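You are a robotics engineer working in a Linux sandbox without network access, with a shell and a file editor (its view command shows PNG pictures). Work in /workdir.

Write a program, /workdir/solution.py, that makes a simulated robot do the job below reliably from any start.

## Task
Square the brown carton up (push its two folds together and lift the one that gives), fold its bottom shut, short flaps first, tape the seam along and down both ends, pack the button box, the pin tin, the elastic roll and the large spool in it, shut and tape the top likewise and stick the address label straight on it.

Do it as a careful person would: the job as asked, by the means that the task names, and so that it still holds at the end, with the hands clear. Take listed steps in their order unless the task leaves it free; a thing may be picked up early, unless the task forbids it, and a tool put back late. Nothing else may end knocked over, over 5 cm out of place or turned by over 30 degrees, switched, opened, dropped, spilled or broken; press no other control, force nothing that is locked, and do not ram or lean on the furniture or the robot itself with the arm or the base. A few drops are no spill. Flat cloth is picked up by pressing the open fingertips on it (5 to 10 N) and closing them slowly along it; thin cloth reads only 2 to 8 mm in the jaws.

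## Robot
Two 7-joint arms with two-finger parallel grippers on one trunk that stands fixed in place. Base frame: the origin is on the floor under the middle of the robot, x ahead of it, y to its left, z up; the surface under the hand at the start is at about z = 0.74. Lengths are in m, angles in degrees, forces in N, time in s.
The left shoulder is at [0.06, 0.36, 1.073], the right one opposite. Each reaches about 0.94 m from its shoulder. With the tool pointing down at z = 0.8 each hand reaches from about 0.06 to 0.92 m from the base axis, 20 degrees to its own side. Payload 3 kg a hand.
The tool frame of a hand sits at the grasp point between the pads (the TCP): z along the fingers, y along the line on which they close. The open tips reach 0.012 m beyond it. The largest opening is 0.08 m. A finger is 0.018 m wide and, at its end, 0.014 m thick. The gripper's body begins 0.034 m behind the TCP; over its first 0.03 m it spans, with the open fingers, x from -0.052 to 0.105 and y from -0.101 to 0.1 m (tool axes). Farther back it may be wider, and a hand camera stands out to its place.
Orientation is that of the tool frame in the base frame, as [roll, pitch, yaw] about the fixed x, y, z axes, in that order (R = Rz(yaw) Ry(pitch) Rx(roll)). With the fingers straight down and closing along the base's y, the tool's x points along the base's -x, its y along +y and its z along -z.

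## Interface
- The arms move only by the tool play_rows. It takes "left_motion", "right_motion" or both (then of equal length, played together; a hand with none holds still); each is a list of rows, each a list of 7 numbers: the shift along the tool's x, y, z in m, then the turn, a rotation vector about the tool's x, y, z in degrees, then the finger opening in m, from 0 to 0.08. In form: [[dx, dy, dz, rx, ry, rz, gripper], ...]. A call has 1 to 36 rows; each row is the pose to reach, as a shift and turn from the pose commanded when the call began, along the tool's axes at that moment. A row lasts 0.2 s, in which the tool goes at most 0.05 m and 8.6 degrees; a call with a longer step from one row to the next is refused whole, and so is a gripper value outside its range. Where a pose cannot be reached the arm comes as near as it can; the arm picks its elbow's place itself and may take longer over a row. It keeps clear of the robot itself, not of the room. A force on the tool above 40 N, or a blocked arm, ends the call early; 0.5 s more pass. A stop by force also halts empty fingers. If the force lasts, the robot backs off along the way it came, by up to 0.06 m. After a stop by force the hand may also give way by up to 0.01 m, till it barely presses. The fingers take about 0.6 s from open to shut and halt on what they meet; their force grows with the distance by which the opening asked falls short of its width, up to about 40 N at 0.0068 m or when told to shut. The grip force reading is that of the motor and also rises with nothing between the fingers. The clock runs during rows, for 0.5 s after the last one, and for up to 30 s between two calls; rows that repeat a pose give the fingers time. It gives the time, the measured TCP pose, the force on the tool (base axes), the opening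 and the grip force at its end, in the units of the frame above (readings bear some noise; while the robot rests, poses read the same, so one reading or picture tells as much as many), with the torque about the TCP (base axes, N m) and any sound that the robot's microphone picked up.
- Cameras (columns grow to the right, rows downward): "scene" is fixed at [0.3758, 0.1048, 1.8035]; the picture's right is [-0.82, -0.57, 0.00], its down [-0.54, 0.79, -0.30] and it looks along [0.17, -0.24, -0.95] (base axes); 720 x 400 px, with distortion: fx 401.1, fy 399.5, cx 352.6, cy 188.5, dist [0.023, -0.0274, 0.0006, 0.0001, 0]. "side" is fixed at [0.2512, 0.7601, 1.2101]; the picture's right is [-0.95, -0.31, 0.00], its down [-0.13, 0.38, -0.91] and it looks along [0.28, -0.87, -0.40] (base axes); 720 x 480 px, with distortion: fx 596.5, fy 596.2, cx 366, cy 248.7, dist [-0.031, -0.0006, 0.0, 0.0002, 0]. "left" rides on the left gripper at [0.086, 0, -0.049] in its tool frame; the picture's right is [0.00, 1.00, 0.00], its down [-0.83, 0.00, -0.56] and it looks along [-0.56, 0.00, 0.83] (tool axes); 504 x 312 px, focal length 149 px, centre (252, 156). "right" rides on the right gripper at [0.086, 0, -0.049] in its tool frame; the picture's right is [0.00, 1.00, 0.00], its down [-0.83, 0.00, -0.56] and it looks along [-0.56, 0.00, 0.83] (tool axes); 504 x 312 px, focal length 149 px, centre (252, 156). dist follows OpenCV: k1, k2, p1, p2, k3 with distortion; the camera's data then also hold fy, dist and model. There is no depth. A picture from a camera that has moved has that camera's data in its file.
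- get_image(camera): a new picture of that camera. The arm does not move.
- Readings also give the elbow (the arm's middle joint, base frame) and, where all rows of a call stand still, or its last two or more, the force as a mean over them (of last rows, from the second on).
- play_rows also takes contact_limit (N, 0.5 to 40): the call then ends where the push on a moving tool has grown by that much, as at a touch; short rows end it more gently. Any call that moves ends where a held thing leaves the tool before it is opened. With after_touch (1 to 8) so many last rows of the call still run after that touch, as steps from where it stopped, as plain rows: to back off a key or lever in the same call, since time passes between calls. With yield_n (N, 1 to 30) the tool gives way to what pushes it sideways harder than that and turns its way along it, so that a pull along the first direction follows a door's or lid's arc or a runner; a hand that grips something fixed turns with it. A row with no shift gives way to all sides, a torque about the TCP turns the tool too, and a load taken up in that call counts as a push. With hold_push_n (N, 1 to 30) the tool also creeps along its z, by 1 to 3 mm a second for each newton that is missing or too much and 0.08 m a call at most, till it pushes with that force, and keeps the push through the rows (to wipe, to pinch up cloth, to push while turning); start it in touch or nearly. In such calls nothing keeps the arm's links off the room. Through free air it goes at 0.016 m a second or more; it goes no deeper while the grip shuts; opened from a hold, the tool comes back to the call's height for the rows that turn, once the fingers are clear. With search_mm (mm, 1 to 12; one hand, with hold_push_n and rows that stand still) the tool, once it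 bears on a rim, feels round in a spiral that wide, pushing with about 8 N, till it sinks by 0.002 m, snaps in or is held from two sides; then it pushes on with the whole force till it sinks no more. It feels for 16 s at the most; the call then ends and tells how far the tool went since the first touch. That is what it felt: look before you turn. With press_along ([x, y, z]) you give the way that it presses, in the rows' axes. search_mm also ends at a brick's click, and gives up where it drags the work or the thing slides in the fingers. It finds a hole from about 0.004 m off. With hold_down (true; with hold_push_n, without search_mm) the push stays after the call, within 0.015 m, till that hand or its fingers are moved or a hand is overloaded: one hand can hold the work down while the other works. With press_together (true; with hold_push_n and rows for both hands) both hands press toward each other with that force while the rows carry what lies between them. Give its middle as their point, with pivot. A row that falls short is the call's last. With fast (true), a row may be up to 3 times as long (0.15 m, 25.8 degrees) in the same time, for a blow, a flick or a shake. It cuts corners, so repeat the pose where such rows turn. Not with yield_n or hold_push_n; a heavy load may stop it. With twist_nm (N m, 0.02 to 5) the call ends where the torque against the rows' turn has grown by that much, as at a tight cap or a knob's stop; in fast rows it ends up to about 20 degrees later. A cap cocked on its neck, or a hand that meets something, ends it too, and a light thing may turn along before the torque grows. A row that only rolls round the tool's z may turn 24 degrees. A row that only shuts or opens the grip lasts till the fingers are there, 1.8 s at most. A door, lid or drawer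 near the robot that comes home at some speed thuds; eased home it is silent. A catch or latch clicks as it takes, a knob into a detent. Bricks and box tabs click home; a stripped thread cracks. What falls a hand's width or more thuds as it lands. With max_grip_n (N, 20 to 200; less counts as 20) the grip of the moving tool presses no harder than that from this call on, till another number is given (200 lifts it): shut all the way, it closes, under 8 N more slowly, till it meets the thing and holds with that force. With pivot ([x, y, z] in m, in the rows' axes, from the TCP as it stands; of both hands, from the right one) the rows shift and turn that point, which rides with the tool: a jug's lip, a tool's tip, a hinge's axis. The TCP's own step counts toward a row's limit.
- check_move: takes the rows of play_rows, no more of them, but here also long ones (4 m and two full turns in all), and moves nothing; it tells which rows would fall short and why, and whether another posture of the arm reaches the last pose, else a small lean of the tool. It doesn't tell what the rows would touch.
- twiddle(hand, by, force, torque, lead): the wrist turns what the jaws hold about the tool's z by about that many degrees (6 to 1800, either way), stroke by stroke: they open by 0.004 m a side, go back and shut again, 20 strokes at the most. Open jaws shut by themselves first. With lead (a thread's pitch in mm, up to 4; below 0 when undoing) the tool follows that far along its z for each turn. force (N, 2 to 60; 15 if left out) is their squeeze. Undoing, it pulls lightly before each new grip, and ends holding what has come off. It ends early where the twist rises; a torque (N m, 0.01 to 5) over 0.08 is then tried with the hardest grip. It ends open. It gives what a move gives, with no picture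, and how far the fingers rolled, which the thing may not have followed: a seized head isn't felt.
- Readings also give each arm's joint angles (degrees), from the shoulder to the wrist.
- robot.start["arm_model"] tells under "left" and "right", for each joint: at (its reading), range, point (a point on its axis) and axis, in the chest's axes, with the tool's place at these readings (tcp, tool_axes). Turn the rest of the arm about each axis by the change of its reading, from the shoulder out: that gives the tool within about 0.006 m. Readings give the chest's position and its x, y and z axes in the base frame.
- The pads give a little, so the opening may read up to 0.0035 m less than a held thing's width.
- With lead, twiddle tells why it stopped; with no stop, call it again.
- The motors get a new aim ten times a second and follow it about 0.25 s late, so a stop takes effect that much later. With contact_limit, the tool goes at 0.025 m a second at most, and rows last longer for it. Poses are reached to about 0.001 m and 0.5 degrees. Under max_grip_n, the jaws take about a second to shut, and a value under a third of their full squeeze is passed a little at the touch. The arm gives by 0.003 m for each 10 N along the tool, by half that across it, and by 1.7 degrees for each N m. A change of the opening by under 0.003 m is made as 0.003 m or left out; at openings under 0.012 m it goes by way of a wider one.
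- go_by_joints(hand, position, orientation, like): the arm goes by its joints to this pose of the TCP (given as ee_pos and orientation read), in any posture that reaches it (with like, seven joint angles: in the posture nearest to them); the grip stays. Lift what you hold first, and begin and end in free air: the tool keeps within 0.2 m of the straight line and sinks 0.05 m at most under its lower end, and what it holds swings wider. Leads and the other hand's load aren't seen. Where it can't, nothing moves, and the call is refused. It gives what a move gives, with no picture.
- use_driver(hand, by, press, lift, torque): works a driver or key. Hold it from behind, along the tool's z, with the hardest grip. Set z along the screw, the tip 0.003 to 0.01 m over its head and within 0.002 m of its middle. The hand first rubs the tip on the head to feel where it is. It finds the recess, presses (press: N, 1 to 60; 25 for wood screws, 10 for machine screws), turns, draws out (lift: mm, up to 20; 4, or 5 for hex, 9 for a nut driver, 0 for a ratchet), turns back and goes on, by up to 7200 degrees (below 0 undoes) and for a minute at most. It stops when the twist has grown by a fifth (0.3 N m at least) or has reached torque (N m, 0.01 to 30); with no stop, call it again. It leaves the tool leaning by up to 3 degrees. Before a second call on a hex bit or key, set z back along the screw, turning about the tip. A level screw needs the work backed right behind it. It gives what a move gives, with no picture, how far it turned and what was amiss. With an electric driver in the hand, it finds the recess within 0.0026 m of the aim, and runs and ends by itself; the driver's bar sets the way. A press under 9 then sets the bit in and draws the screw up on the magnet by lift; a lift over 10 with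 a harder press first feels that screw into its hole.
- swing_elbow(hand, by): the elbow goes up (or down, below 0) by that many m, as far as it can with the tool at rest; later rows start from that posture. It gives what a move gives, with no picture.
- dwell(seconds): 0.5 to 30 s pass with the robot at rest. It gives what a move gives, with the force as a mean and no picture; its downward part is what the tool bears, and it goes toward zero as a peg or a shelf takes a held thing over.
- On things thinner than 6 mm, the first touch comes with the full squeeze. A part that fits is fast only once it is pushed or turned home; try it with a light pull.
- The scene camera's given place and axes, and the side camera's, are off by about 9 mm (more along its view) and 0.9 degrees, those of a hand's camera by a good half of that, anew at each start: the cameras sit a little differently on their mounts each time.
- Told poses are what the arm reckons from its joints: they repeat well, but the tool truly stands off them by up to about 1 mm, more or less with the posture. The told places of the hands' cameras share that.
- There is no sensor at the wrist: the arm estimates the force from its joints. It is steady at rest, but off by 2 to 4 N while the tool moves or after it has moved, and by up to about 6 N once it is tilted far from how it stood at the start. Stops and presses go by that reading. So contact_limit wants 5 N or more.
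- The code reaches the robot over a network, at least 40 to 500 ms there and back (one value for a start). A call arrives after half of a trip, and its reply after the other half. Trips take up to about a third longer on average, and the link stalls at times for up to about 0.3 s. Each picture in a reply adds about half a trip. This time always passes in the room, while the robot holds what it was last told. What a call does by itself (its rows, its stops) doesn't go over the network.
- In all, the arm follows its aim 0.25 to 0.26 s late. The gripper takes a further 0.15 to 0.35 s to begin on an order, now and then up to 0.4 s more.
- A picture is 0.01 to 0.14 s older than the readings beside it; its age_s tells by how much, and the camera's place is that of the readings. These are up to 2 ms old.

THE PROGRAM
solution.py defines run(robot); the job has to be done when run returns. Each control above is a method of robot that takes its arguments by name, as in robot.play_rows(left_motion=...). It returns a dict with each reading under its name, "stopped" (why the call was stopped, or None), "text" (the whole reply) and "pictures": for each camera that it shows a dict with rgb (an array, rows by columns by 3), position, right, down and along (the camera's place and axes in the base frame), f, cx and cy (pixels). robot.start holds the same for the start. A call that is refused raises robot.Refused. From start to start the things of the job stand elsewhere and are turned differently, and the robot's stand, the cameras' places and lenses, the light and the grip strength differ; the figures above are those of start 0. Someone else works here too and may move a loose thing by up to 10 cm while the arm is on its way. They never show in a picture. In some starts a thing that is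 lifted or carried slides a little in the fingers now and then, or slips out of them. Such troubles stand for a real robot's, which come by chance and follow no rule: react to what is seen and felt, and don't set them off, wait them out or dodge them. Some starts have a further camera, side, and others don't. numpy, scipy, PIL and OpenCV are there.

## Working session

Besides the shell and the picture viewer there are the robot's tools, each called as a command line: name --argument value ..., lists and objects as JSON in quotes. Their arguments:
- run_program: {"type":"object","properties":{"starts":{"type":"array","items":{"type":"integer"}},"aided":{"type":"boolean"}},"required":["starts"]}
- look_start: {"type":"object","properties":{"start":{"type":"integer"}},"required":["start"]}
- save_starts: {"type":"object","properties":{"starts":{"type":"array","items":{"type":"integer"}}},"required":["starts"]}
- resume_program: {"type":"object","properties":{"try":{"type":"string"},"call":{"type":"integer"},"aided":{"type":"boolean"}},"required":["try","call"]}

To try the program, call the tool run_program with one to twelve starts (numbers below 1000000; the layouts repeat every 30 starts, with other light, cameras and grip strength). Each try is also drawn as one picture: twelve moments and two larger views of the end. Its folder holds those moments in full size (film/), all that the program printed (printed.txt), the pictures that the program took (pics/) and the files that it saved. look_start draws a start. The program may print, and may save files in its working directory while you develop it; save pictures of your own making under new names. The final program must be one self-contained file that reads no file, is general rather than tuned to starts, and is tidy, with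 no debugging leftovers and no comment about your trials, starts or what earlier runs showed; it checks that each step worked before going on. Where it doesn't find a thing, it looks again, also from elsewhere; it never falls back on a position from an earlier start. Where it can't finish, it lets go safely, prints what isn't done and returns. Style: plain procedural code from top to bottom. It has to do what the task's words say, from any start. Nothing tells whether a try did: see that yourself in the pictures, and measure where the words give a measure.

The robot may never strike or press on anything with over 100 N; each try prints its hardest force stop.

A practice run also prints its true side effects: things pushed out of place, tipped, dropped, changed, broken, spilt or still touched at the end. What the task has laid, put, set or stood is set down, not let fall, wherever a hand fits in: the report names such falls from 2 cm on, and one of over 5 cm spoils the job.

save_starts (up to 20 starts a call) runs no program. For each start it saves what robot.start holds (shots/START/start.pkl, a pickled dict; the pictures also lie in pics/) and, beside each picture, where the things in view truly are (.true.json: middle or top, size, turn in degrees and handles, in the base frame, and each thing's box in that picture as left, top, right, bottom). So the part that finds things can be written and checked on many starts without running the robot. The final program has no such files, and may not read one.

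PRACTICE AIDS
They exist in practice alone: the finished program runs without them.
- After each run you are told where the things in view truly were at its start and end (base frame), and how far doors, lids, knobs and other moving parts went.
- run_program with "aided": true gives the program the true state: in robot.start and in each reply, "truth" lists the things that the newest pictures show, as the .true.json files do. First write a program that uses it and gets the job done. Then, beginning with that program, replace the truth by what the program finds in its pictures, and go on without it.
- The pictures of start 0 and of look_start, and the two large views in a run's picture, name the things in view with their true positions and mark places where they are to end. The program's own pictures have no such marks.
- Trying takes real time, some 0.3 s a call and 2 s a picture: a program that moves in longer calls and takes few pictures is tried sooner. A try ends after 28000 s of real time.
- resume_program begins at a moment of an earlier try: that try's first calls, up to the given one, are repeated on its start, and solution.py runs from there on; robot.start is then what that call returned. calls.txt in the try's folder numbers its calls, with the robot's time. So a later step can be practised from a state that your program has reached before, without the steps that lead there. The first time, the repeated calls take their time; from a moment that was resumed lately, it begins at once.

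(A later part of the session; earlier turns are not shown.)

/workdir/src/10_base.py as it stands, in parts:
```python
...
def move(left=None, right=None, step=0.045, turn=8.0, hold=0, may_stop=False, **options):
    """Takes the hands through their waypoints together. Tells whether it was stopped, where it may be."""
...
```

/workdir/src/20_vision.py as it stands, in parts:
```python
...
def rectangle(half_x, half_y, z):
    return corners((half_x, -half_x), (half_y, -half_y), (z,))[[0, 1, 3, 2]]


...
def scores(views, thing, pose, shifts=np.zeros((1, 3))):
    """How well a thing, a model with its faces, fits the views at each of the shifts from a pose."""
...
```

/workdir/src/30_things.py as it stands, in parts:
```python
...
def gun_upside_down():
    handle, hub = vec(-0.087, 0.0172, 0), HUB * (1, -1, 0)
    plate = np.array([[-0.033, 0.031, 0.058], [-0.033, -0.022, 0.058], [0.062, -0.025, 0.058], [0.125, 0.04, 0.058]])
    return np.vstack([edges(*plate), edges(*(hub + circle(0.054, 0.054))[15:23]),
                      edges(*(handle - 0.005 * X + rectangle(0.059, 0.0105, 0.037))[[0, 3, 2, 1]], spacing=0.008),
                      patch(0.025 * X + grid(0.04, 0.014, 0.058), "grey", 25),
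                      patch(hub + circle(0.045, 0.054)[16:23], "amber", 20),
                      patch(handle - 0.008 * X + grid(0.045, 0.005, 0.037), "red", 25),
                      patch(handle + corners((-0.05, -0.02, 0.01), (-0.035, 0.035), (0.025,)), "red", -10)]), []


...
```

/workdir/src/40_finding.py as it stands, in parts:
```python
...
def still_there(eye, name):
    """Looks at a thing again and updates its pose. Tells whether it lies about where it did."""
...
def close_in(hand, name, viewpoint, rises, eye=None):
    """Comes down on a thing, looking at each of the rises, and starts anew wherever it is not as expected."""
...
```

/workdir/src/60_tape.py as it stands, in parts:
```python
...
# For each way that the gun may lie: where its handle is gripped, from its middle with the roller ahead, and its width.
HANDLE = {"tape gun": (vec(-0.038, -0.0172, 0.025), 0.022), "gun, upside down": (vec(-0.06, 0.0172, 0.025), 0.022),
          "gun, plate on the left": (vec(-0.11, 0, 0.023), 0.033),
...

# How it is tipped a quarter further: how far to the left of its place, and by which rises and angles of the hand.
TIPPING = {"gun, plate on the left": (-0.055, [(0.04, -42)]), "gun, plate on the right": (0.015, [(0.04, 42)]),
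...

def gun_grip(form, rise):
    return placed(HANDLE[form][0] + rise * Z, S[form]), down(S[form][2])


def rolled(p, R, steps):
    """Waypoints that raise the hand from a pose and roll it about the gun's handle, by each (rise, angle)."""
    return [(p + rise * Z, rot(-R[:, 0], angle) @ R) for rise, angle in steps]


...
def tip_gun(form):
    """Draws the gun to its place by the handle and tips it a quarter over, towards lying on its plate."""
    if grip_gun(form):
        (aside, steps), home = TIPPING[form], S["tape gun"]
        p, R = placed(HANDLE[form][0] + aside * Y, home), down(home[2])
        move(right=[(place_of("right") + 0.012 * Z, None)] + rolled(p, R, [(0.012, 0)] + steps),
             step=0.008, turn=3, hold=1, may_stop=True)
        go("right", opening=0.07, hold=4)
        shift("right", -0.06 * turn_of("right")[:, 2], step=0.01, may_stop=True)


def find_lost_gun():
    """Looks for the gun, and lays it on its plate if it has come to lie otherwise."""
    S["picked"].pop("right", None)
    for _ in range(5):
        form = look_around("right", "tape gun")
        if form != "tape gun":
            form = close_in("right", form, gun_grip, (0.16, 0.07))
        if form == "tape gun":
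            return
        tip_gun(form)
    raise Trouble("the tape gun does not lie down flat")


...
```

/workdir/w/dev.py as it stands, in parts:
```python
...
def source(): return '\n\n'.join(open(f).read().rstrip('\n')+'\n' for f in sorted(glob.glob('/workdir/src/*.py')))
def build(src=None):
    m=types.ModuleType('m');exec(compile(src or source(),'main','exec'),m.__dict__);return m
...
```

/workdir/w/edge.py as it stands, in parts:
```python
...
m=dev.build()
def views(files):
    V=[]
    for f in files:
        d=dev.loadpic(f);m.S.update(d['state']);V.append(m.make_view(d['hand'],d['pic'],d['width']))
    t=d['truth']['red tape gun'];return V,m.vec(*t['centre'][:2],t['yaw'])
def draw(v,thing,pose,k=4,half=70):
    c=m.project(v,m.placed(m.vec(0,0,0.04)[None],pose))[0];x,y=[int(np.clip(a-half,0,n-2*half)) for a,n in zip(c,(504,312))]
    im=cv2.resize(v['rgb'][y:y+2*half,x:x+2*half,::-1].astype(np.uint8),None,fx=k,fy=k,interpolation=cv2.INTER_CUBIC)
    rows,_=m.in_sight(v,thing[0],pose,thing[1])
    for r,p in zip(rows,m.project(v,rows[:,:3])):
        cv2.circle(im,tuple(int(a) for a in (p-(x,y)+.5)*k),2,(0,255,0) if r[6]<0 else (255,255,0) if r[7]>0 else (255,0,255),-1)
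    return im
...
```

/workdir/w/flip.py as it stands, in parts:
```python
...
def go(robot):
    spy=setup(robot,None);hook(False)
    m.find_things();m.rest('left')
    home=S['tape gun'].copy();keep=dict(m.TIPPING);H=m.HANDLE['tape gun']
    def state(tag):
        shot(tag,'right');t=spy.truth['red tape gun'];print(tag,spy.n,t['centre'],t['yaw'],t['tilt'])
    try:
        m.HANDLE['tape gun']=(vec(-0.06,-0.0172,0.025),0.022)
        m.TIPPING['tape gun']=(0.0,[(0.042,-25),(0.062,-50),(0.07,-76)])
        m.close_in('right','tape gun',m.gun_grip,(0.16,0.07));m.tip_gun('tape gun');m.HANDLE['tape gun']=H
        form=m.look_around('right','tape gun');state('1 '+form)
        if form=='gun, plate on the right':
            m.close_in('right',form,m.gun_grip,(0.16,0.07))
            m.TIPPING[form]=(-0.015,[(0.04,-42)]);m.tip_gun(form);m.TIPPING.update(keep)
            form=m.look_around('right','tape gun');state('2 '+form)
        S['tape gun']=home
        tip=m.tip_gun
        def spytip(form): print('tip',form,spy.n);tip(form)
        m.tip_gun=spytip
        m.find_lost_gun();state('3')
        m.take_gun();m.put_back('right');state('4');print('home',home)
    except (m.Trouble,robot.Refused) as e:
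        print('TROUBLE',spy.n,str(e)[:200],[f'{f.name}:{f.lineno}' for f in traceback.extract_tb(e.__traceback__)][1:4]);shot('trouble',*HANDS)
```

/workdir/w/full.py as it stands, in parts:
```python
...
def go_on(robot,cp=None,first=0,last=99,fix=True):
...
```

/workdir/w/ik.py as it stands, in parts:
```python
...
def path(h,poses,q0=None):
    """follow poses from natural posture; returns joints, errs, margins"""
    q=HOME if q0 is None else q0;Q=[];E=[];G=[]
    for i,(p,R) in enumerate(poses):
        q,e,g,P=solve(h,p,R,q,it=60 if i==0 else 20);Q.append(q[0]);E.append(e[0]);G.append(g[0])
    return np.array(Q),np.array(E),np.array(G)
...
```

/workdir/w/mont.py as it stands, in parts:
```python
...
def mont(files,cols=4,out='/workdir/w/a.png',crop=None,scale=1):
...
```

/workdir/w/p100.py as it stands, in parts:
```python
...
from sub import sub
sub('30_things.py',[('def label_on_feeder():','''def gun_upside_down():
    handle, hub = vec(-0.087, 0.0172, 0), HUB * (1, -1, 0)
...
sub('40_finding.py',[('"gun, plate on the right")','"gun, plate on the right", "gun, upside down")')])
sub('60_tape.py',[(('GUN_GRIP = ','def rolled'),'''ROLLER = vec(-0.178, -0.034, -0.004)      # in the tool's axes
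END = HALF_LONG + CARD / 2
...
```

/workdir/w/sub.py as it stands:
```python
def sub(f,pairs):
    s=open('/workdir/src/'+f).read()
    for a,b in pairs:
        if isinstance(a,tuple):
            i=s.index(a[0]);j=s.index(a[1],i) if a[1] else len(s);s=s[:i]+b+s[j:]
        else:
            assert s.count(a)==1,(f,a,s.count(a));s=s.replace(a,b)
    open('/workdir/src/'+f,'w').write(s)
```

View /workdir/w/a.png

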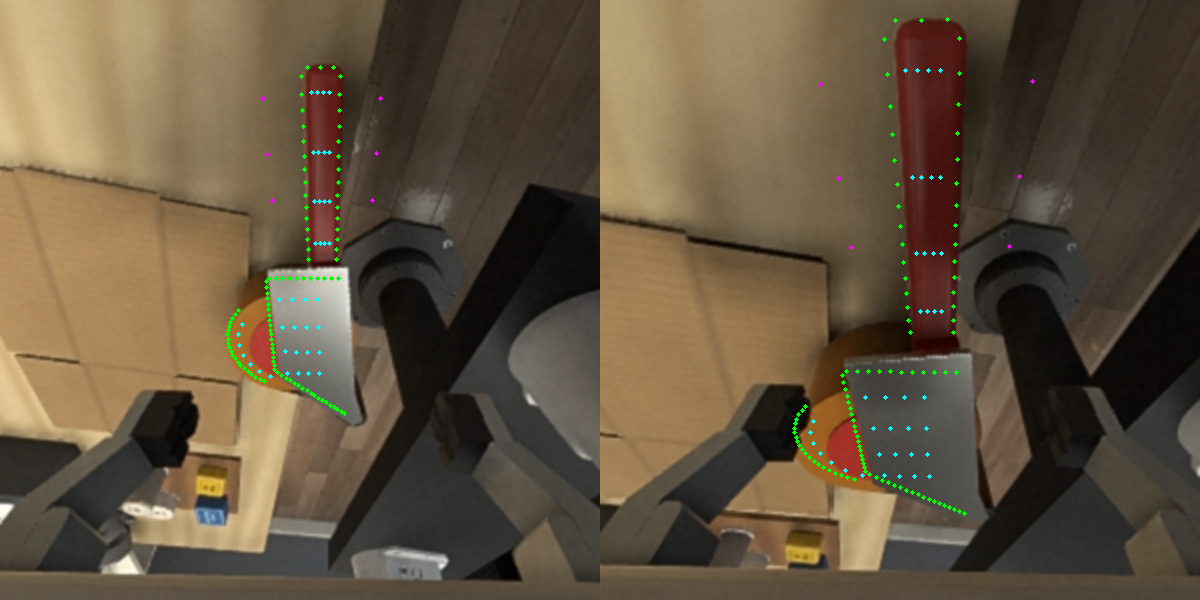

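```bash
cd /workdir; cat > w/p101.py <<'E'
import sys;sys.path.insert(0,'/workdir/w')
from sub import sub
sub('30_things.py',[('[[-0.033, 0.031, 0.058], [-0.033, -0.022, 0.058], [0.062, -0.025, 0.058], [0.125, 0.04, 0.058]]','[[-0.038, 0.034, 0.057], [-0.038, -0.021, 0.057], [0.064, -0.024, 0.058], [0.125, 0.04, 0.058]]'),
('handle - 0.005 * X + rectangle(0.059, 0.0105, 0.037)','handle - 0.008 * X + rectangle(0.055, 0.0105, 0.035)')])
sub('60_tape.py',[('vec(-0.06, 0.0172, 0.025)','vec(-0.085, 0.0172, 0.025)'),
(('# How it is tipped','def gun_grip'),'''# How it is tipped a quarter further: how far to the left of its place, and the hand's rises and angles, shut and open.
TIPPING = {"gun, plate on the left": (-0.055, [(0.04, -42)], []), "gun, plate on the right": (0.015, [(0.04, 42)], []),
           "gun, upside down": (0.01, [(0.04, 25), (0.06, 50), (0.069, 76)], [(0.03, 42), (0.025, 10)])}


'''),
('(aside, steps), home','(aside, tilt, back), home'),('[(0.012, 0)] + steps','[(0.012, 0)] + tilt'),
('''        go("right", opening=0.07, hold=4)
''','''        go("right", opening=0.075, hold=4)
        if back:
            move(right=rolled(p - 0.014 * R[:, 1], R, back), step=0.008, turn=4, may_stop=True)
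''')])
E
python w/p101.py; python - <<'E'
s=open('w/flip.py').read()
s=s.replace("vec(-0.06,-0.0172,0.025)","vec(-0.085,-0.0172,0.025)").replace("(0.0,[(0.042,-25),(0.062,-50),(0.07,-76)])","(0.0,[(0.04,-25),(0.06,-50),(0.069,-76)],[(0.03,-42),(0.025,-10)])").replace("(-0.015,[(0.04,-42)])","(-0.015,[(0.04,-42)],[])")
s=s.replace("        m.close_in('right','tape gun',m.gun_grip,(0.16,0.07));m.tip_gun('tape gun');","        r0=m.rolled;m.rolled=lambda p,R,st:r0(p+(0.028*R[:,1] if st[0][0]==0.03 else 0),R,st)\n        m.close_in('right','tape gun',m.gun_grip,(0.16,0.07));m.tip_gun('tape gun');m.rolled=r0;")
open('w/flip.py','w').write(s)
E
python -c "import solution"
```

```text
(no output)
```

run_program --starts '[68,70]' --aided true

```text
start 68: the program ran to its end; ended at 183 s after 99 calls; force stops 0; side effects: none; picture: runs/101_start68/film.png
truly, at the start (base frame, m): brown carton middle [0.57, -0.191, 0.742], turned -67.0 degrees; button box middle [0.446, 0.102, 0.76], turned -87.0 degrees; brown carton inside top [0.529, -0.208, 0.813], turned -67.0 degrees; pin tin middle [0.446, -0.002, 0.758], turned -95.0 degrees; elastic roll middle [0.534, 0.102, 0.76], turned -90.0 degrees; large spool middle [0.534, -0.002, 0.776], turned -90.0 degrees; address label middle [0.645, 0.021, 0.815], turned -92.0 degrees; brown carton back bottom flap middle [0.544, -0.353, 0.751], turned to 0.0 degrees (shut 90.0, open 0.0); brown carton back wall middle [0.624, -0.32, 0.751], turned to 178.0 degrees (shut 90.0, open 0.0); brown carton front bottom flap middle [0.49, -0.224, 0.742], turned to 0.0 degrees (shut 90.0, open 0.0); red tape gun middle [0.549, -0.558, 0.769], turned 10.0 degrees; brown carton left bottom flap middle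 [0.483, -0.194, 0.748], turned to 0.0 degrees (shut 90.0, open 0.0); brown carton back top flap middle [0.704, -0.287, 0.751], turned to 0.0 degrees (shut 90.0, open 0.0); grey cardigan middle [0.695, 0.259, 0.768], its own corners (two of the hem, then the upper outer ends) [[0.703, 0.333, 0.743], [0.765, 0.18, 0.743], [0.694, 0.205, 0.745], [0.638, 0.261, 0.742]], the middle of its top edge [0.753, 0.287, 0.742], 16% lying open; brown carton left wall middle [0.559, -0.163, 0.748], turned to 2.0 degrees (shut 90.0, open 0.0); label feeder middle [0.671, 0.02, 0.777], turned -92.0 degrees
truly, at the end (base frame, m): brown carton middle [0.57, -0.191, 0.742], turned -67.0 degrees; button box middle [0.446, 0.102, 0.76], turned -87.0 degrees; brown carton inside top [0.529, -0.208, 0.813], turned -67.0 degrees; pin tin middle [0.446, -0.002, 0.758], turned -95.0 degrees; elastic roll middle [0.534, 0.102, 0.76], turned -90.0 degrees; large spool middle [0.534, -0.002, 0.776], turned -90.0 degrees; address label middle [0.645, 0.021, 0.815], turned -92.0 degrees; red tape gun middle [0.544, -0.538, 0.767], turned 26.0 degrees; label feeder middle [0.671, 0.02, 0.777], turned -92.0 degrees; notions board middle [0.49, 0.05, 0.744], turned -90.0 degrees; orange shorts middle [0.675, -0.794, 0.782], its own corners (two of the hem, then the upper outer ends) [[0.627, -0.767, 0.741], [0.662, -0.851, 0.741], [0.713, -0.819, 0.744], [0.712, -0.769, 0.741]], the middle of its top edge [0.749, -0.775, 0.742], 19% lying open; grey cardigan middle [0.695, 0.259, 0.768], its own corners (two of the hem, then the upper outer ends) [[0.703, 0.333, 0.743], [0.765, 0.18, 0.743], [0.694, 0.205, 0.745], [0.638, 0.261, 0.742]], the middle of its top edge [0.753, 0.287, 0.742], 16% lying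 open; brown carton left top flap middle [0.635, -0.131, 0.748], turned to 0.0 degrees (shut 90.0, open 0.0); brown carton left wall middle [0.559, -0.163, 0.748], turned to 2.0 degrees (shut 90.0, open 0.0); brown carton front top flap middle [0.65, -0.158, 0.742], turned to 0.0 degrees (shut 90.0, open 0.0); brown carton left bottom flap middle [0.483, -0.194, 0.748], turned to 0.0 degrees (shut 90.0, open 0.0)
truly, parts that move: brown carton back bottom flap turns from 90 (shut) to 0 (open) degrees: 0 at the start, 0 to 0 on the way, 0 at the end; brown carton back wall turns from 90 (shut) to 0 (open) degrees: 178 at the start, 178 to 178 on the way, 178 at the end; brown carton front bottom flap turns from 90 (shut) to 0 (open) degrees: 0 at the start, 0 to 0 on the way, 0 at the end; brown carton left bottom flap turns from 90 (shut) to 0 (open) degrees: 0 at the start, 0 to 0 on the way, 0 at the end; brown carton back top flap turns from 90 (shut) to 0 (open) degrees: 0 at the start, 0 to 0 on the way, 0 at the end; brown carton left wall turns from 90 (shut) to 0 (open) degrees: 2 at the start, 2 to 2 on the way, 2 at the end; brown carton front top flap turns from 90 (shut) to 0 (open) degrees: 0 at the start, 0 to 0 on the way, 0 at the end; brown carton left top flap turns from 90 (shut) to 0 (open) degrees: 0 at the start, 0 to 0 on the way, 0 at the end
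1 gun, plate on the right 35 [0.526, -0.569, 0.789] 10.0 90
2 gun, upside down 52 [0.544, -0.538, 0.767] 26.0 176
TROUBLE 97 the gun, upside down does not stay where it is seen ['find_lost_gun:1277', 'close_in:953']

start 70: the program ran to its end; ended at 228 s after 106 calls; force stops 0; side effects: none; picture: runs/101_start70/film.png
truly, at the start (base frame, m): brown carton middle [0.548, -0.129, 0.742], turned -68.0 degrees; button box middle [0.445, 0.289, 0.76], turned -103.0 degrees; brown carton inside top [0.506, -0.145, 0.813], turned -68.0 degrees; pin tin middle [0.416, 0.189, 0.758], turned -111.0 degrees; elastic roll middle [0.53, 0.265, 0.76], turned -106.0 degrees; large spool middle [0.501, 0.165, 0.776], turned -106.0 degrees; address label middle [0.703, 0.114, 0.815], turned -78.0 degrees; notions board middle [0.473, 0.227, 0.744], turned -106.0 degrees; label feeder middle [0.729, 0.119, 0.777], turned -78.0 degrees; grey cardigan middle [0.695, 0.359, 0.768], its own corners (two of the hem, then the upper outer ends) [[0.703, 0.433, 0.743], [0.765, 0.28, 0.743], [0.694, 0.305, 0.745], [0.638, 0.361, 0.742]], the middle of its top edge [0.752, 0.387, 0.742], 16% lying open; brown carton back wall middle [0.6, -0.259, 0.751], turned to 178.0 degrees (shut 90.0, open 0.0); brown carton left wall middle [0.537, -0.101, 0.748], turned to 2.0 degrees (shut 90.0, open 0.0); brown carton back bottom flap middle [0.519, -0.291, 0.751], turned to 0.0 degrees (shut 90.0, open 0.0); brown carton left bottom flap middle [0.46, -0.131, 0.748], turned to 0.0 degrees (shut 90.0, open 0.0); brown carton front bottom flap middle [0.468, -0.161, 0.742], turned to 0.0 degrees (shut 90.0, open 0.0); brown carton back top flap middle [0.68,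 -0.226, 0.751], turned to 0.0 degrees (shut 90.0, open 0.0)
truly, at the end (base frame, m): brown carton middle [0.546, -0.122, 0.742], turned -66.0 degrees; button box middle [0.445, 0.289, 0.76], turned -103.0 degrees; brown carton inside top [0.506, -0.14, 0.813], turned -66.0 degrees; pin tin middle [0.416, 0.189, 0.758], turned -111.0 degrees; elastic roll middle [0.53, 0.265, 0.76], turned -106.0 degrees; large spool middle [0.501, 0.165, 0.776], turned -106.0 degrees; address label middle [0.703, 0.114, 0.815], turned -78.0 degrees; red tape gun middle [0.565, -0.46, 0.769], turned -14.0 degrees; brown carton right bottom flap middle [0.541, -0.311, 0.744], turned to -0.1 degrees (shut 90.0, open 0.0); brown carton back bottom flap middle [0.525, -0.285, 0.75], turned to 0.5 degrees (shut 90.0, open 0.0); brown carton back wall middle [0.604, -0.25, 0.751], turned to 178.0 degrees (shut 90.0, open 0.0); orange shorts middle [0.675, -0.694, 0.782], its own corners (two of the hem, then the upper outer ends) [[0.627, -0.667, 0.741], [0.662, -0.751, 0.741], [0.713, -0.719, 0.744], [0.712, -0.669, 0.741]], the middle of its top edge [0.749, -0.675, 0.742], 19% lying open; brown carton back top flap middle [0.683, -0.214, 0.751], turned to 0.0 degrees (shut 90.0, open 0.0); brown carton front bottom flap middle [0.468, -0.158, 0.742], turned to 0.0 degrees (shut 90.0, open 0.0); notions board middle [0.473, 0.227, 0.744], turned -106.0 degrees; label feeder middle [0.729, 0.119, 0.777], turned -78.0 degrees
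truly, parts that move: brown carton back wall turns from 90 (shut) to 0 (open) degrees: 178 at the start, 178 to 178 on the way, 178 at the end; brown carton left wall turns from 90 (shut) to 0 (open) degrees: 2 at the start, 2 to 2 on the way, 2 at the end; brown carton back bottom flap turns from 90 (shut) to 0 (open) degrees: 0 at the start, 0 to 0.5 on the way, 0.5 at the end; brown carton left bottom flap turns from 90 (shut) to 0 (open) degrees: 0 at the start, 0 to 0 on the way, 0 at the end; brown carton front bottom flap turns from 90 (shut) to 0 (open) degrees: 0 at the start, 0 to 0 on the way, 0 at the end; brown carton back top flap turns from 90 (shut) to 0 (open) degrees: 0 at the start, 0 to 0 on the way, 0 at the end; brown carton left top flap turns from 90 (shut) to 0 (open) degrees: 0 at the start, 0 to 0 on the way, 0 at the end; brown carton front top flap turns from 90 (shut) to 0 (open) degrees: 0 at the start, 0 to 0 on the way, 0 at the end
1 gun, plate on the right 35 [0.543, -0.438, 0.789] -17.0 90
2 gun, upside down 52 [0.582, -0.414, 0.769] -5.0 180
tip gun, upside down 62
tip gun, plate on the right 79
3 91 [0.565, -0.459, 0.769] -15.0 0
4 106 [0.565, -0.46, 0.769] -14.0 0
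home [ 0.5699 -0.4454 -8.9521]
```

```bash
cd /workdir; grep "FIT gun, upside down still" runs/101_start{68,70}/log.txt | cut -c15-110 | head -12; cat > w/up3.py <<'E'
from upside import *
ims=[]
for s,pose in((68,m.vec(0.544,-0.538,26)),(70,m.vec(0.582,-0.414,-5))):
    fs=[f for f in sorted(glob.glob(f'/workdir/runs/101_start{s}/p0[56]*still_there.png'))][:2]
    W,_=views(fs)
    for v in W:
        p,sc=m.fit([v],m.THINGS['gun, upside down'],pose,0.016,9);print(s,np.round(p-pose,3),round(sc,2),np.round(m.scores([v],m.THINGS['gun, upside down'],pose),2))
        ims.append(draw(v,m.THINGS['gun, upside down'],pose,k=1,half=155))
mont(ims,4,scale=1.3)
E
cd w; python up3.py
```

```text
68/log.txt:   FIT gun, upside down still_there [ 0.542 -0.54  25.734] s=0.72 err=? C[0.57,-0.191
68/log.txt:   FIT gun, upside down still_there [ 0.559 -0.532 25.754] s=0.68 err=? C[0.57,-0.191
68/log.txt:   FIT gun, upside down still_there [ 0.542 -0.54  25.718] s=0.72 err=? C[0.57,-0.191
68/log.txt:   FIT gun, upside down still_there [ 0.553 -0.535 25.694] s=0.68 err=? C[0.57,-0.191
68/log.txt:   FIT gun, upside down still_there [ 0.542 -0.541 25.718] s=0.71 err=? C[0.57,-0.191
68/log.txt:   FIT gun, upside down still_there [ 0.555 -0.533 25.79 ] s=0.68 err=? C[0.57,-0.191
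68/log.txt:   FIT gun, upside down still_there [ 0.541 -0.54  25.728] s=0.71 err=? C[0.57,-0.191
68/log.txt:   FIT gun, upside down still_there [ 0.554 -0.534 25.842] s=0.69 err=? C[0.57,-0.191
70/log.txt:   FIT gun, upside down still_there [ 0.583 -0.416 -5.255] s=0.75 err=? C[0.546,-0.12
70/log.txt:   FIT gun, upside down still_there [ 0.585 -0.416 -5.304] s=0.76 err=? C[0.546,-0.12
68 [-0.002 -0.002 -0.265] 0.72 [0.67]
68 [ 0.015  0.006 -0.244] 0.68 [0.62]
70 [ 0.001 -0.002 -0.256] 0.75 [0.73]
70 [ 0.003 -0.002 -0.299] 0.76 [0.73]
```

View /workdir/w/a.png

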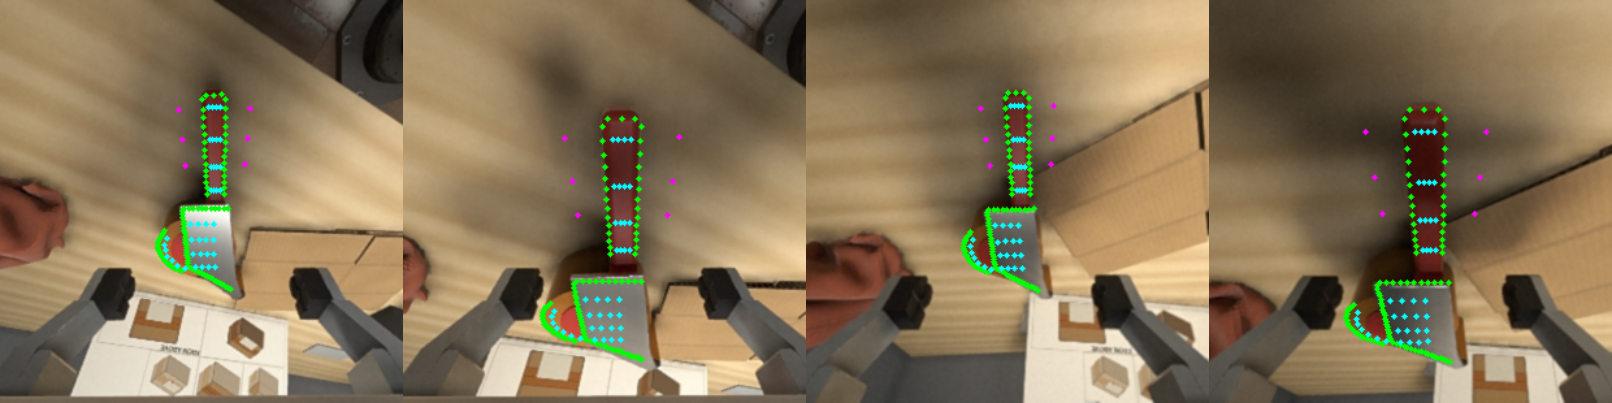

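```bash
cd /workdir; python - <<'E'
import sys;sys.path.insert(0,'/workdir/w')
from sub import sub
sub('60_tape.py',[('form = close_in("right", form, gun_grip, (0.16, 0.07))','form = close_in("right", form, gun_grip, (0.2, 0.13))')])
E
cat > solution.py <<'E'
import sys;sys.path.insert(0,'/workdir/w')
import full
def run(robot): full.go_on(robot,fix=False)
E
cat > w/lint.py <<'E'
import sys;sys.path.insert(0,'/workdir/w')
import dev,ast,builtins,symtable
src=dev.source();m=dev.build(src)
def walk(t):
    for s in t.get_symbols():
        if s.is_global() and s.is_referenced() and not hasattr(m,s.get_name()) and not hasattr(builtins,s.get_name()): print('undefined',s.get_name(),t.get_name())
        if t.get_type()=='function' and s.is_local() and not s.is_referenced() and not s.is_parameter() and s.get_name()!='_' and not any(s.get_name() in[x.get_name() for x in c.get_symbols()] for c in t.get_children()): print('unused',s.get_name(),t.get_name())
    for c in t.get_children(): walk(c)
walk(symtable.symtable(src,'m','exec'))
import re
for n in vars(m):
    if n[:2]!='__' and len(re.findall(r'\b'+n+r'\b',src))<2 and n!='run': print('unused global',n)
print([i+1 for i,l in enumerate(src.split('\n')) if len(l)>120],len(src.split('\n')),'lines')
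E
python w/lint.py; python -c "import solution"
```

```text
unused p0 move
unused R0 move
unused level edge_maps
unused now residuals
unused side lying_reel
unused hand survey
unused others flap_angles
unused rise square_up
unused corner tape_seam
unused size item_grip
unused height item_grip
unused behind item_grip
unused below item_grip
unused yaws item_grip
unused floor colours_in_carton
unused far take_label
[] 1777 lines
```

run_program --starts '[48,52,72,59,61,63,64,66,71,77]' --aided true

```text
start 48: the program ran to its end; ended at 1476 s after 677 calls; force stops 0; side effects: pin tin was let fall 3 cm into its place; elastic roll was let fall 3 cm into its place; picture: runs/102_start48/film.png
truly, at the start (base frame, m): brown carton middle [0.671, -0.06, 0.742], turned -85.0 degrees; button box middle [0.61, 0.268, 0.76], turned -176.0 degrees; brown carton inside top [0.627, -0.064, 0.813], turned -85.0 degrees; pin tin middle [0.506, 0.267, 0.758], turned 176.0 degrees; elastic roll middle [0.611, 0.181, 0.76], turned -179.0 degrees; large spool middle [0.507, 0.179, 0.776], turned -179.0 degrees; address label middle [0.804, 0.121, 0.815], turned -68.0 degrees; brown carton back wall middle [0.684, -0.199, 0.751], turned to 178.0 degrees (shut 90.0, open 0.0); brown carton back bottom flap middle [0.598, -0.207, 0.751], turned to 0.0 degrees (shut 90.0, open 0.0); notions board middle [0.559, 0.224, 0.744], turned -179.0 degrees; brown carton front bottom flap middle [0.585, -0.068, 0.742], turned to 0.0 degrees (shut 90.0, open 0.0); brown carton left wall middle [0.668, -0.03, 0.748], turned to 2.0 degrees (shut 90.0, open 0.0); brown carton left bottom flap middle [0.586, -0.037, 0.748], turned to 0.0 degrees (shut 90.0,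 open 0.0); brown carton back top flap middle [0.77, -0.191, 0.751], turned to 0.0 degrees (shut 90.0, open 0.0); brown carton front top flap middle [0.757, -0.052, 0.742], turned to 0.0 degrees (shut 90.0, open 0.0); brown carton left top flap middle [0.75, -0.022, 0.748], turned to 0.0 degrees (shut 90.0, open 0.0)
truly, at the end (base frame, m): brown carton middle [0.599, -0.151, 0.792], turned 8.0 degrees; button box middle [0.666, -0.203, 0.759], turned -173.0 degrees; brown carton inside top [0.608, -0.222, 0.748], turned 8.0 degrees; pin tin middle [0.553, -0.217, 0.757], turned -174.0 degrees; elastic roll middle [0.61, -0.248, 0.756], turned -175.0 degrees; large spool middle [0.604, -0.197, 0.771], turned -171.0 degrees; address label middle [0.608, -0.224, 0.845], turned -83.0 degrees; notions board middle [0.559, 0.224, 0.744], turned -179.0 degrees; red tape gun middle [0.683, -0.49, 0.769], turned 23.0 degrees; brown carton front top flap middle [0.603, -0.187, 0.843], turned to 90.3 degrees (shut 90.0, open 0.0); brown carton back top flap middle [0.614, -0.258, 0.843], turned to 90.2 degrees (shut 90.0, open 0.0); orange shorts middle [0.775, -0.695, 0.782], its own corners (two of the hem, then the upper outer ends) [[0.727, -0.667, 0.741], [0.761, -0.751, 0.741], [0.813, -0.719, 0.744], [0.812, -0.67, 0.741]], the middle of its top edge [0.849, -0.675, 0.742], 19% lying open; brown carton back wall middle [0.618, -0.293, 0.792], turned to 90.3 degrees (shut 90.0, open 0.0); label feeder middle [0.828, 0.131, 0.777], turned -68.0 degrees; brown carton left top flap middle [0.543, -0.231, 0.839], turned to 89.9 degrees (shut 90.0, open 0.0); brown carton right top flap middle [0.674, -0.214, 0.839], turned to 89.9 degrees (shut 90.0, open 0.0)
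truly, parts that move: brown carton back wall turns from 90 (shut) to 0 (open) degrees: 178 at the start, 45 to 178 on the way, 90.3 at the end; brown carton back bottom flap turns from 90 (shut) to 0 (open) degrees: 0 at the start, 0 to 90.4 on the way, 90 at the end; brown carton front bottom flap turns from 90 (shut) to 0 (open) degrees: 0 at the start, 0 to 90.3 on the way, 90 at the end; brown carton left wall turns from 90 (shut) to 0 (open) degrees: 2 at the start, 2 to 135 on the way, 89.7 at the end; brown carton left bottom flap turns from 90 (shut) to 0 (open) degrees: 0 at the start, 0 to 153.4 on the way, 89.7 at the end; brown carton back top flap turns from 90 (shut) to 0 (open) degrees: 0 at the start, -150.7 to 90.3 on the way, 90.2 at the end; brown carton front top flap turns from 90 (shut) to 0 (open) degrees: 0 at the start, -152.3 to 90.6 on the way, 90.3 at the end; brown carton left top flap turns from 90 (shut) to 0 (open) degrees: 0 at the start, 0 to 141.7 on the way, 89.9 at the end
cps {1: 15, 2: 48, 3: 61, 4: 113, 5: 236, 6: 257, 7: 340, 8: 374, 9: 425, 10: 627, 11: 677} t=1476

start 52: the program ran to its end; ended at 1054 s after 476 calls; force stops 2, the hardest at 50 N; side effects: button box was let fall 4 cm into its place; pin tin was let fall 4 cm into its place; elastic roll was let fall 2 cm into its place; picture: runs/102_start52/film.png
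truly, at the start (base frame, m): brown carton middle [0.544, -0.264, 0.742], turned -103.0 degrees; button box middle [0.446, 0.052, 0.76], turned -87.0 degrees; brown carton inside top [0.501, -0.254, 0.813], turned -103.0 degrees; pin tin middle [0.446, -0.052, 0.758], turned -95.0 degrees; elastic roll middle [0.534, 0.052, 0.76], turned -90.0 degrees; large spool middle [0.534, -0.052, 0.776], turned -90.0 degrees; address label middle [0.701, 0.019, 0.815], turned -118.0 degrees; notions board middle [0.49, 0.0, 0.744], turned -90.0 degrees; grey cardigan middle [0.695, 0.209, 0.768], its own corners (two of the hem, then the upper outer ends) [[0.703, 0.283, 0.743], [0.765, 0.13, 0.743], [0.694, 0.155, 0.745], [0.638, 0.211, 0.742]], the middle of its top edge [0.753, 0.237, 0.742], 16% lying open; brown carton back wall middle [0.513, -0.401, 0.751], turned to 178.0 degrees (shut 90.0, open 0.0); brown carton back top flap middle [0.597, -0.42, 0.751], turned to 0.0 degrees (shut 90.0, open 0.0); brown carton right wall middle [0.507, -0.43, 0.744], turned to 2.0 degrees (shut 90.0, open 0.0); brown carton right top flap middle [0.587, -0.448, 0.744], turned to -0.0 degrees (shut 90.0, open 0.0); label feeder middle [0.724, 0.006, 0.777], turned -118.0 degrees; brown carton back bottom flap middle [0.429, -0.381, 0.751], turned to 0.0 degrees (shut 90.0, open 0.0); brown carton right bottom flap middle [0.426, -0.412, 0.744], turned to -0.0 degrees (shut 90.0, open 0.0)
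truly, at the end (base frame, m): brown carton middle [0.584, -0.18, 0.792], turned 2.0 degrees; button box middle [0.646, -0.236, 0.759], turned 3.0 degrees; brown carton inside top [0.587, -0.252, 0.748], turned 2.0 degrees; pin tin middle [0.529, -0.243, 0.757], turned -178.0 degrees; elastic roll middle [0.587, -0.275, 0.755], turned -89.0 degrees; large spool middle [0.584, -0.226, 0.771], turned -88.0 degrees; address label middle [0.588, -0.252, 0.845], turned -88.0 degrees; red tape gun middle [0.575, -0.635, 0.769], turned -5.0 degrees; notions board middle [0.49, 0.0, 0.744], turned -90.0 degrees; label feeder middle [0.723, 0.007, 0.777], turned -118.0 degrees; grey cardigan middle [0.695, 0.209, 0.768], its own corners (two of the hem, then the upper outer ends) [[0.703, 0.283, 0.743], [0.765, 0.13, 0.743], [0.694, 0.155, 0.745], [0.638, 0.211, 0.742]], the middle of its top edge [0.753, 0.237, 0.742], 16% lying open; brown carton back top flap middle [0.589, -0.288, 0.843], turned to 90.2 degrees (shut 90.0, open 0.0); brown carton front top flap middle [0.586, -0.216, 0.843], turned to 90.3 degrees (shut 90.0, open 0.0); brown carton back wall middle [0.591, -0.324, 0.792], turned to 90.3 degrees (shut 90.0, open 0.0); orange shorts middle [0.675, -0.844, 0.782], its own corners (two of the hem, then the upper outer ends) [[0.627, -0.817, 0.741], [0.662, -0.901, 0.741], [0.714, -0.869, 0.744], [0.712, -0.819, 0.741]], the middle of its top edge [0.749, -0.825, 0.742], 19% lying open; brown carton left top flap middle [0.521, -0.255, 0.839], turned to 90.0 degrees (shut 90.0, open 0.0)
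truly, parts that move: brown carton back wall turns from 90 (shut) to 0 (open) degrees: 178 at the start, 45 to 178 on the way, 90.3 at the end; brown carton back top flap turns from 90 (shut) to 0 (open) degrees: 0 at the start, -153 to 90.4 on the way, 90.2 at the end; brown carton right wall turns from 90 (shut) to 0 (open) degrees: 2 at the start, 2 to 135 on the way, 89.7 at the end; brown carton right top flap turns from 90 (shut) to 0 (open) degrees: -0 at the start, -0 to 144.3 on the way, 90 at the end; brown carton back bottom flap turns from 90 (shut) to 0 (open) degrees: 0 at the start, 0 to 90.4 on the way, 90 at the end; brown carton right bottom flap turns from 90 (shut) to 0 (open) degrees: -0 at the start, -0 to 148.1 on the way, 89.7 at the end; brown carton front bottom flap turns from 90 (shut) to 0 (open) degrees: 0 at the start, 0 to 90.4 on the way, 90 at the end; brown carton left bottom flap turns from 90 (shut) to 0 (open) degrees: 0 at the start, 0 to 146.4 on the way, 89.7 at the end
cps {1: 15, 2: 63, 3: 76, 4: 127, 5: 183, 6: 204, 7: 287, 8: 321, 9: 372, 10: 426, 11: 476} t=1053

start 72: the program ran to its end; ended at 1082 s after 489 calls; force stops 0; side effects: button box was let fall 2 cm into its place; pin tin was let fall 3 cm into its place; elastic roll was let fall 3 cm into its place; picture: runs/102_start72/film.png
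truly, at the start (base frame, m): brown carton middle [0.714, -0.152, 0.742], turned -109.0 degrees; button box middle [0.596, 0.152, 0.76], turned -87.0 degrees; brown carton inside top [0.672, -0.137, 0.813], turned -109.0 degrees; pin tin middle [0.596, 0.048, 0.758], turned -95.0 degrees; elastic roll middle [0.684, 0.152, 0.76], turned -90.0 degrees; large spool middle [0.684, 0.048, 0.776], turned -90.0 degrees; address label middle [0.819, 0.07, 0.815], turned -90.0 degrees; brown carton back bottom flap middle [0.587, -0.256, 0.751], turned to 0.0 degrees (shut 90.0, open 0.0); brown carton right bottom flap middle [0.58, -0.286, 0.744], turned to -0.0 degrees (shut 90.0, open 0.0); notions board middle [0.64, 0.1, 0.744], turned -90.0 degrees; brown carton front bottom flap middle [0.632, -0.124, 0.742], turned to 0.0 degrees (shut 90.0, open 0.0); brown carton left bottom flap middle [0.646, -0.097, 0.748], turned to 0.0 degrees (shut 90.0, open 0.0); brown carton back wall middle [0.668, -0.284, 0.751], turned to 178.0 degrees (shut 90.0, open 0.0); grey cardigan middle [0.845, 0.309, 0.768], its own corners (two of the hem, then the upper outer ends) [[0.853, 0.383, 0.743], [0.915, 0.23, 0.743], [0.844, 0.255, 0.745], [0.788, 0.311, 0.742]], the middle of its top edge [0.902, 0.337, 0.742], 16% lying open; label feeder middle [0.845, 0.07, 0.777], turned -90.0 degrees; brown carton left wall middle [0.724, -0.123, 0.748], turned to 2.0 degrees (shut 90.0, open 0.0)
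truly, at the end (base frame, m): brown carton middle [0.629, -0.13, 0.792], turned -2.0 degrees; button box middle [0.687, -0.195, 0.759], turned 0.0 degrees; brown carton inside top [0.626, -0.201, 0.748], turned -2.0 degrees; pin tin middle [0.57, -0.19, 0.757], turned 178.0 degrees; elastic roll middle [0.625, -0.232, 0.756], turned -99.0 degrees; large spool middle [0.625, -0.181, 0.771], turned -46.0 degrees; address label middle [0.639, -0.201, 0.845], turned -91.0 degrees; notions board middle [0.64, 0.1, 0.744], turned -90.0 degrees; red tape gun middle [0.712, -0.52, 0.769], turned 11.0 degrees; brown carton front top flap middle [0.628, -0.165, 0.843], turned to 90.3 degrees (shut 90.0, open 0.0); brown carton back top flap middle [0.629, -0.238, 0.843], turned to 90.2 degrees (shut 90.0, open 0.0); brown carton back wall middle [0.628, -0.273, 0.792], turned to 91.8 degrees (shut 90.0, open 0.0); brown carton left top flap middle [0.562, -0.198, 0.839], turned to 89.9 degrees (shut 90.0, open 0.0); label feeder middle [0.845, 0.07, 0.777], turned -90.0 degrees; brown carton right top flap middle [0.695, -0.205, 0.839], turned to 89.9 degrees (shut 90.0, open 0.0); brown carton left wall middle [0.527, -0.197, 0.792], turned to 88.2 degrees (shut 90.0, open 0.0)
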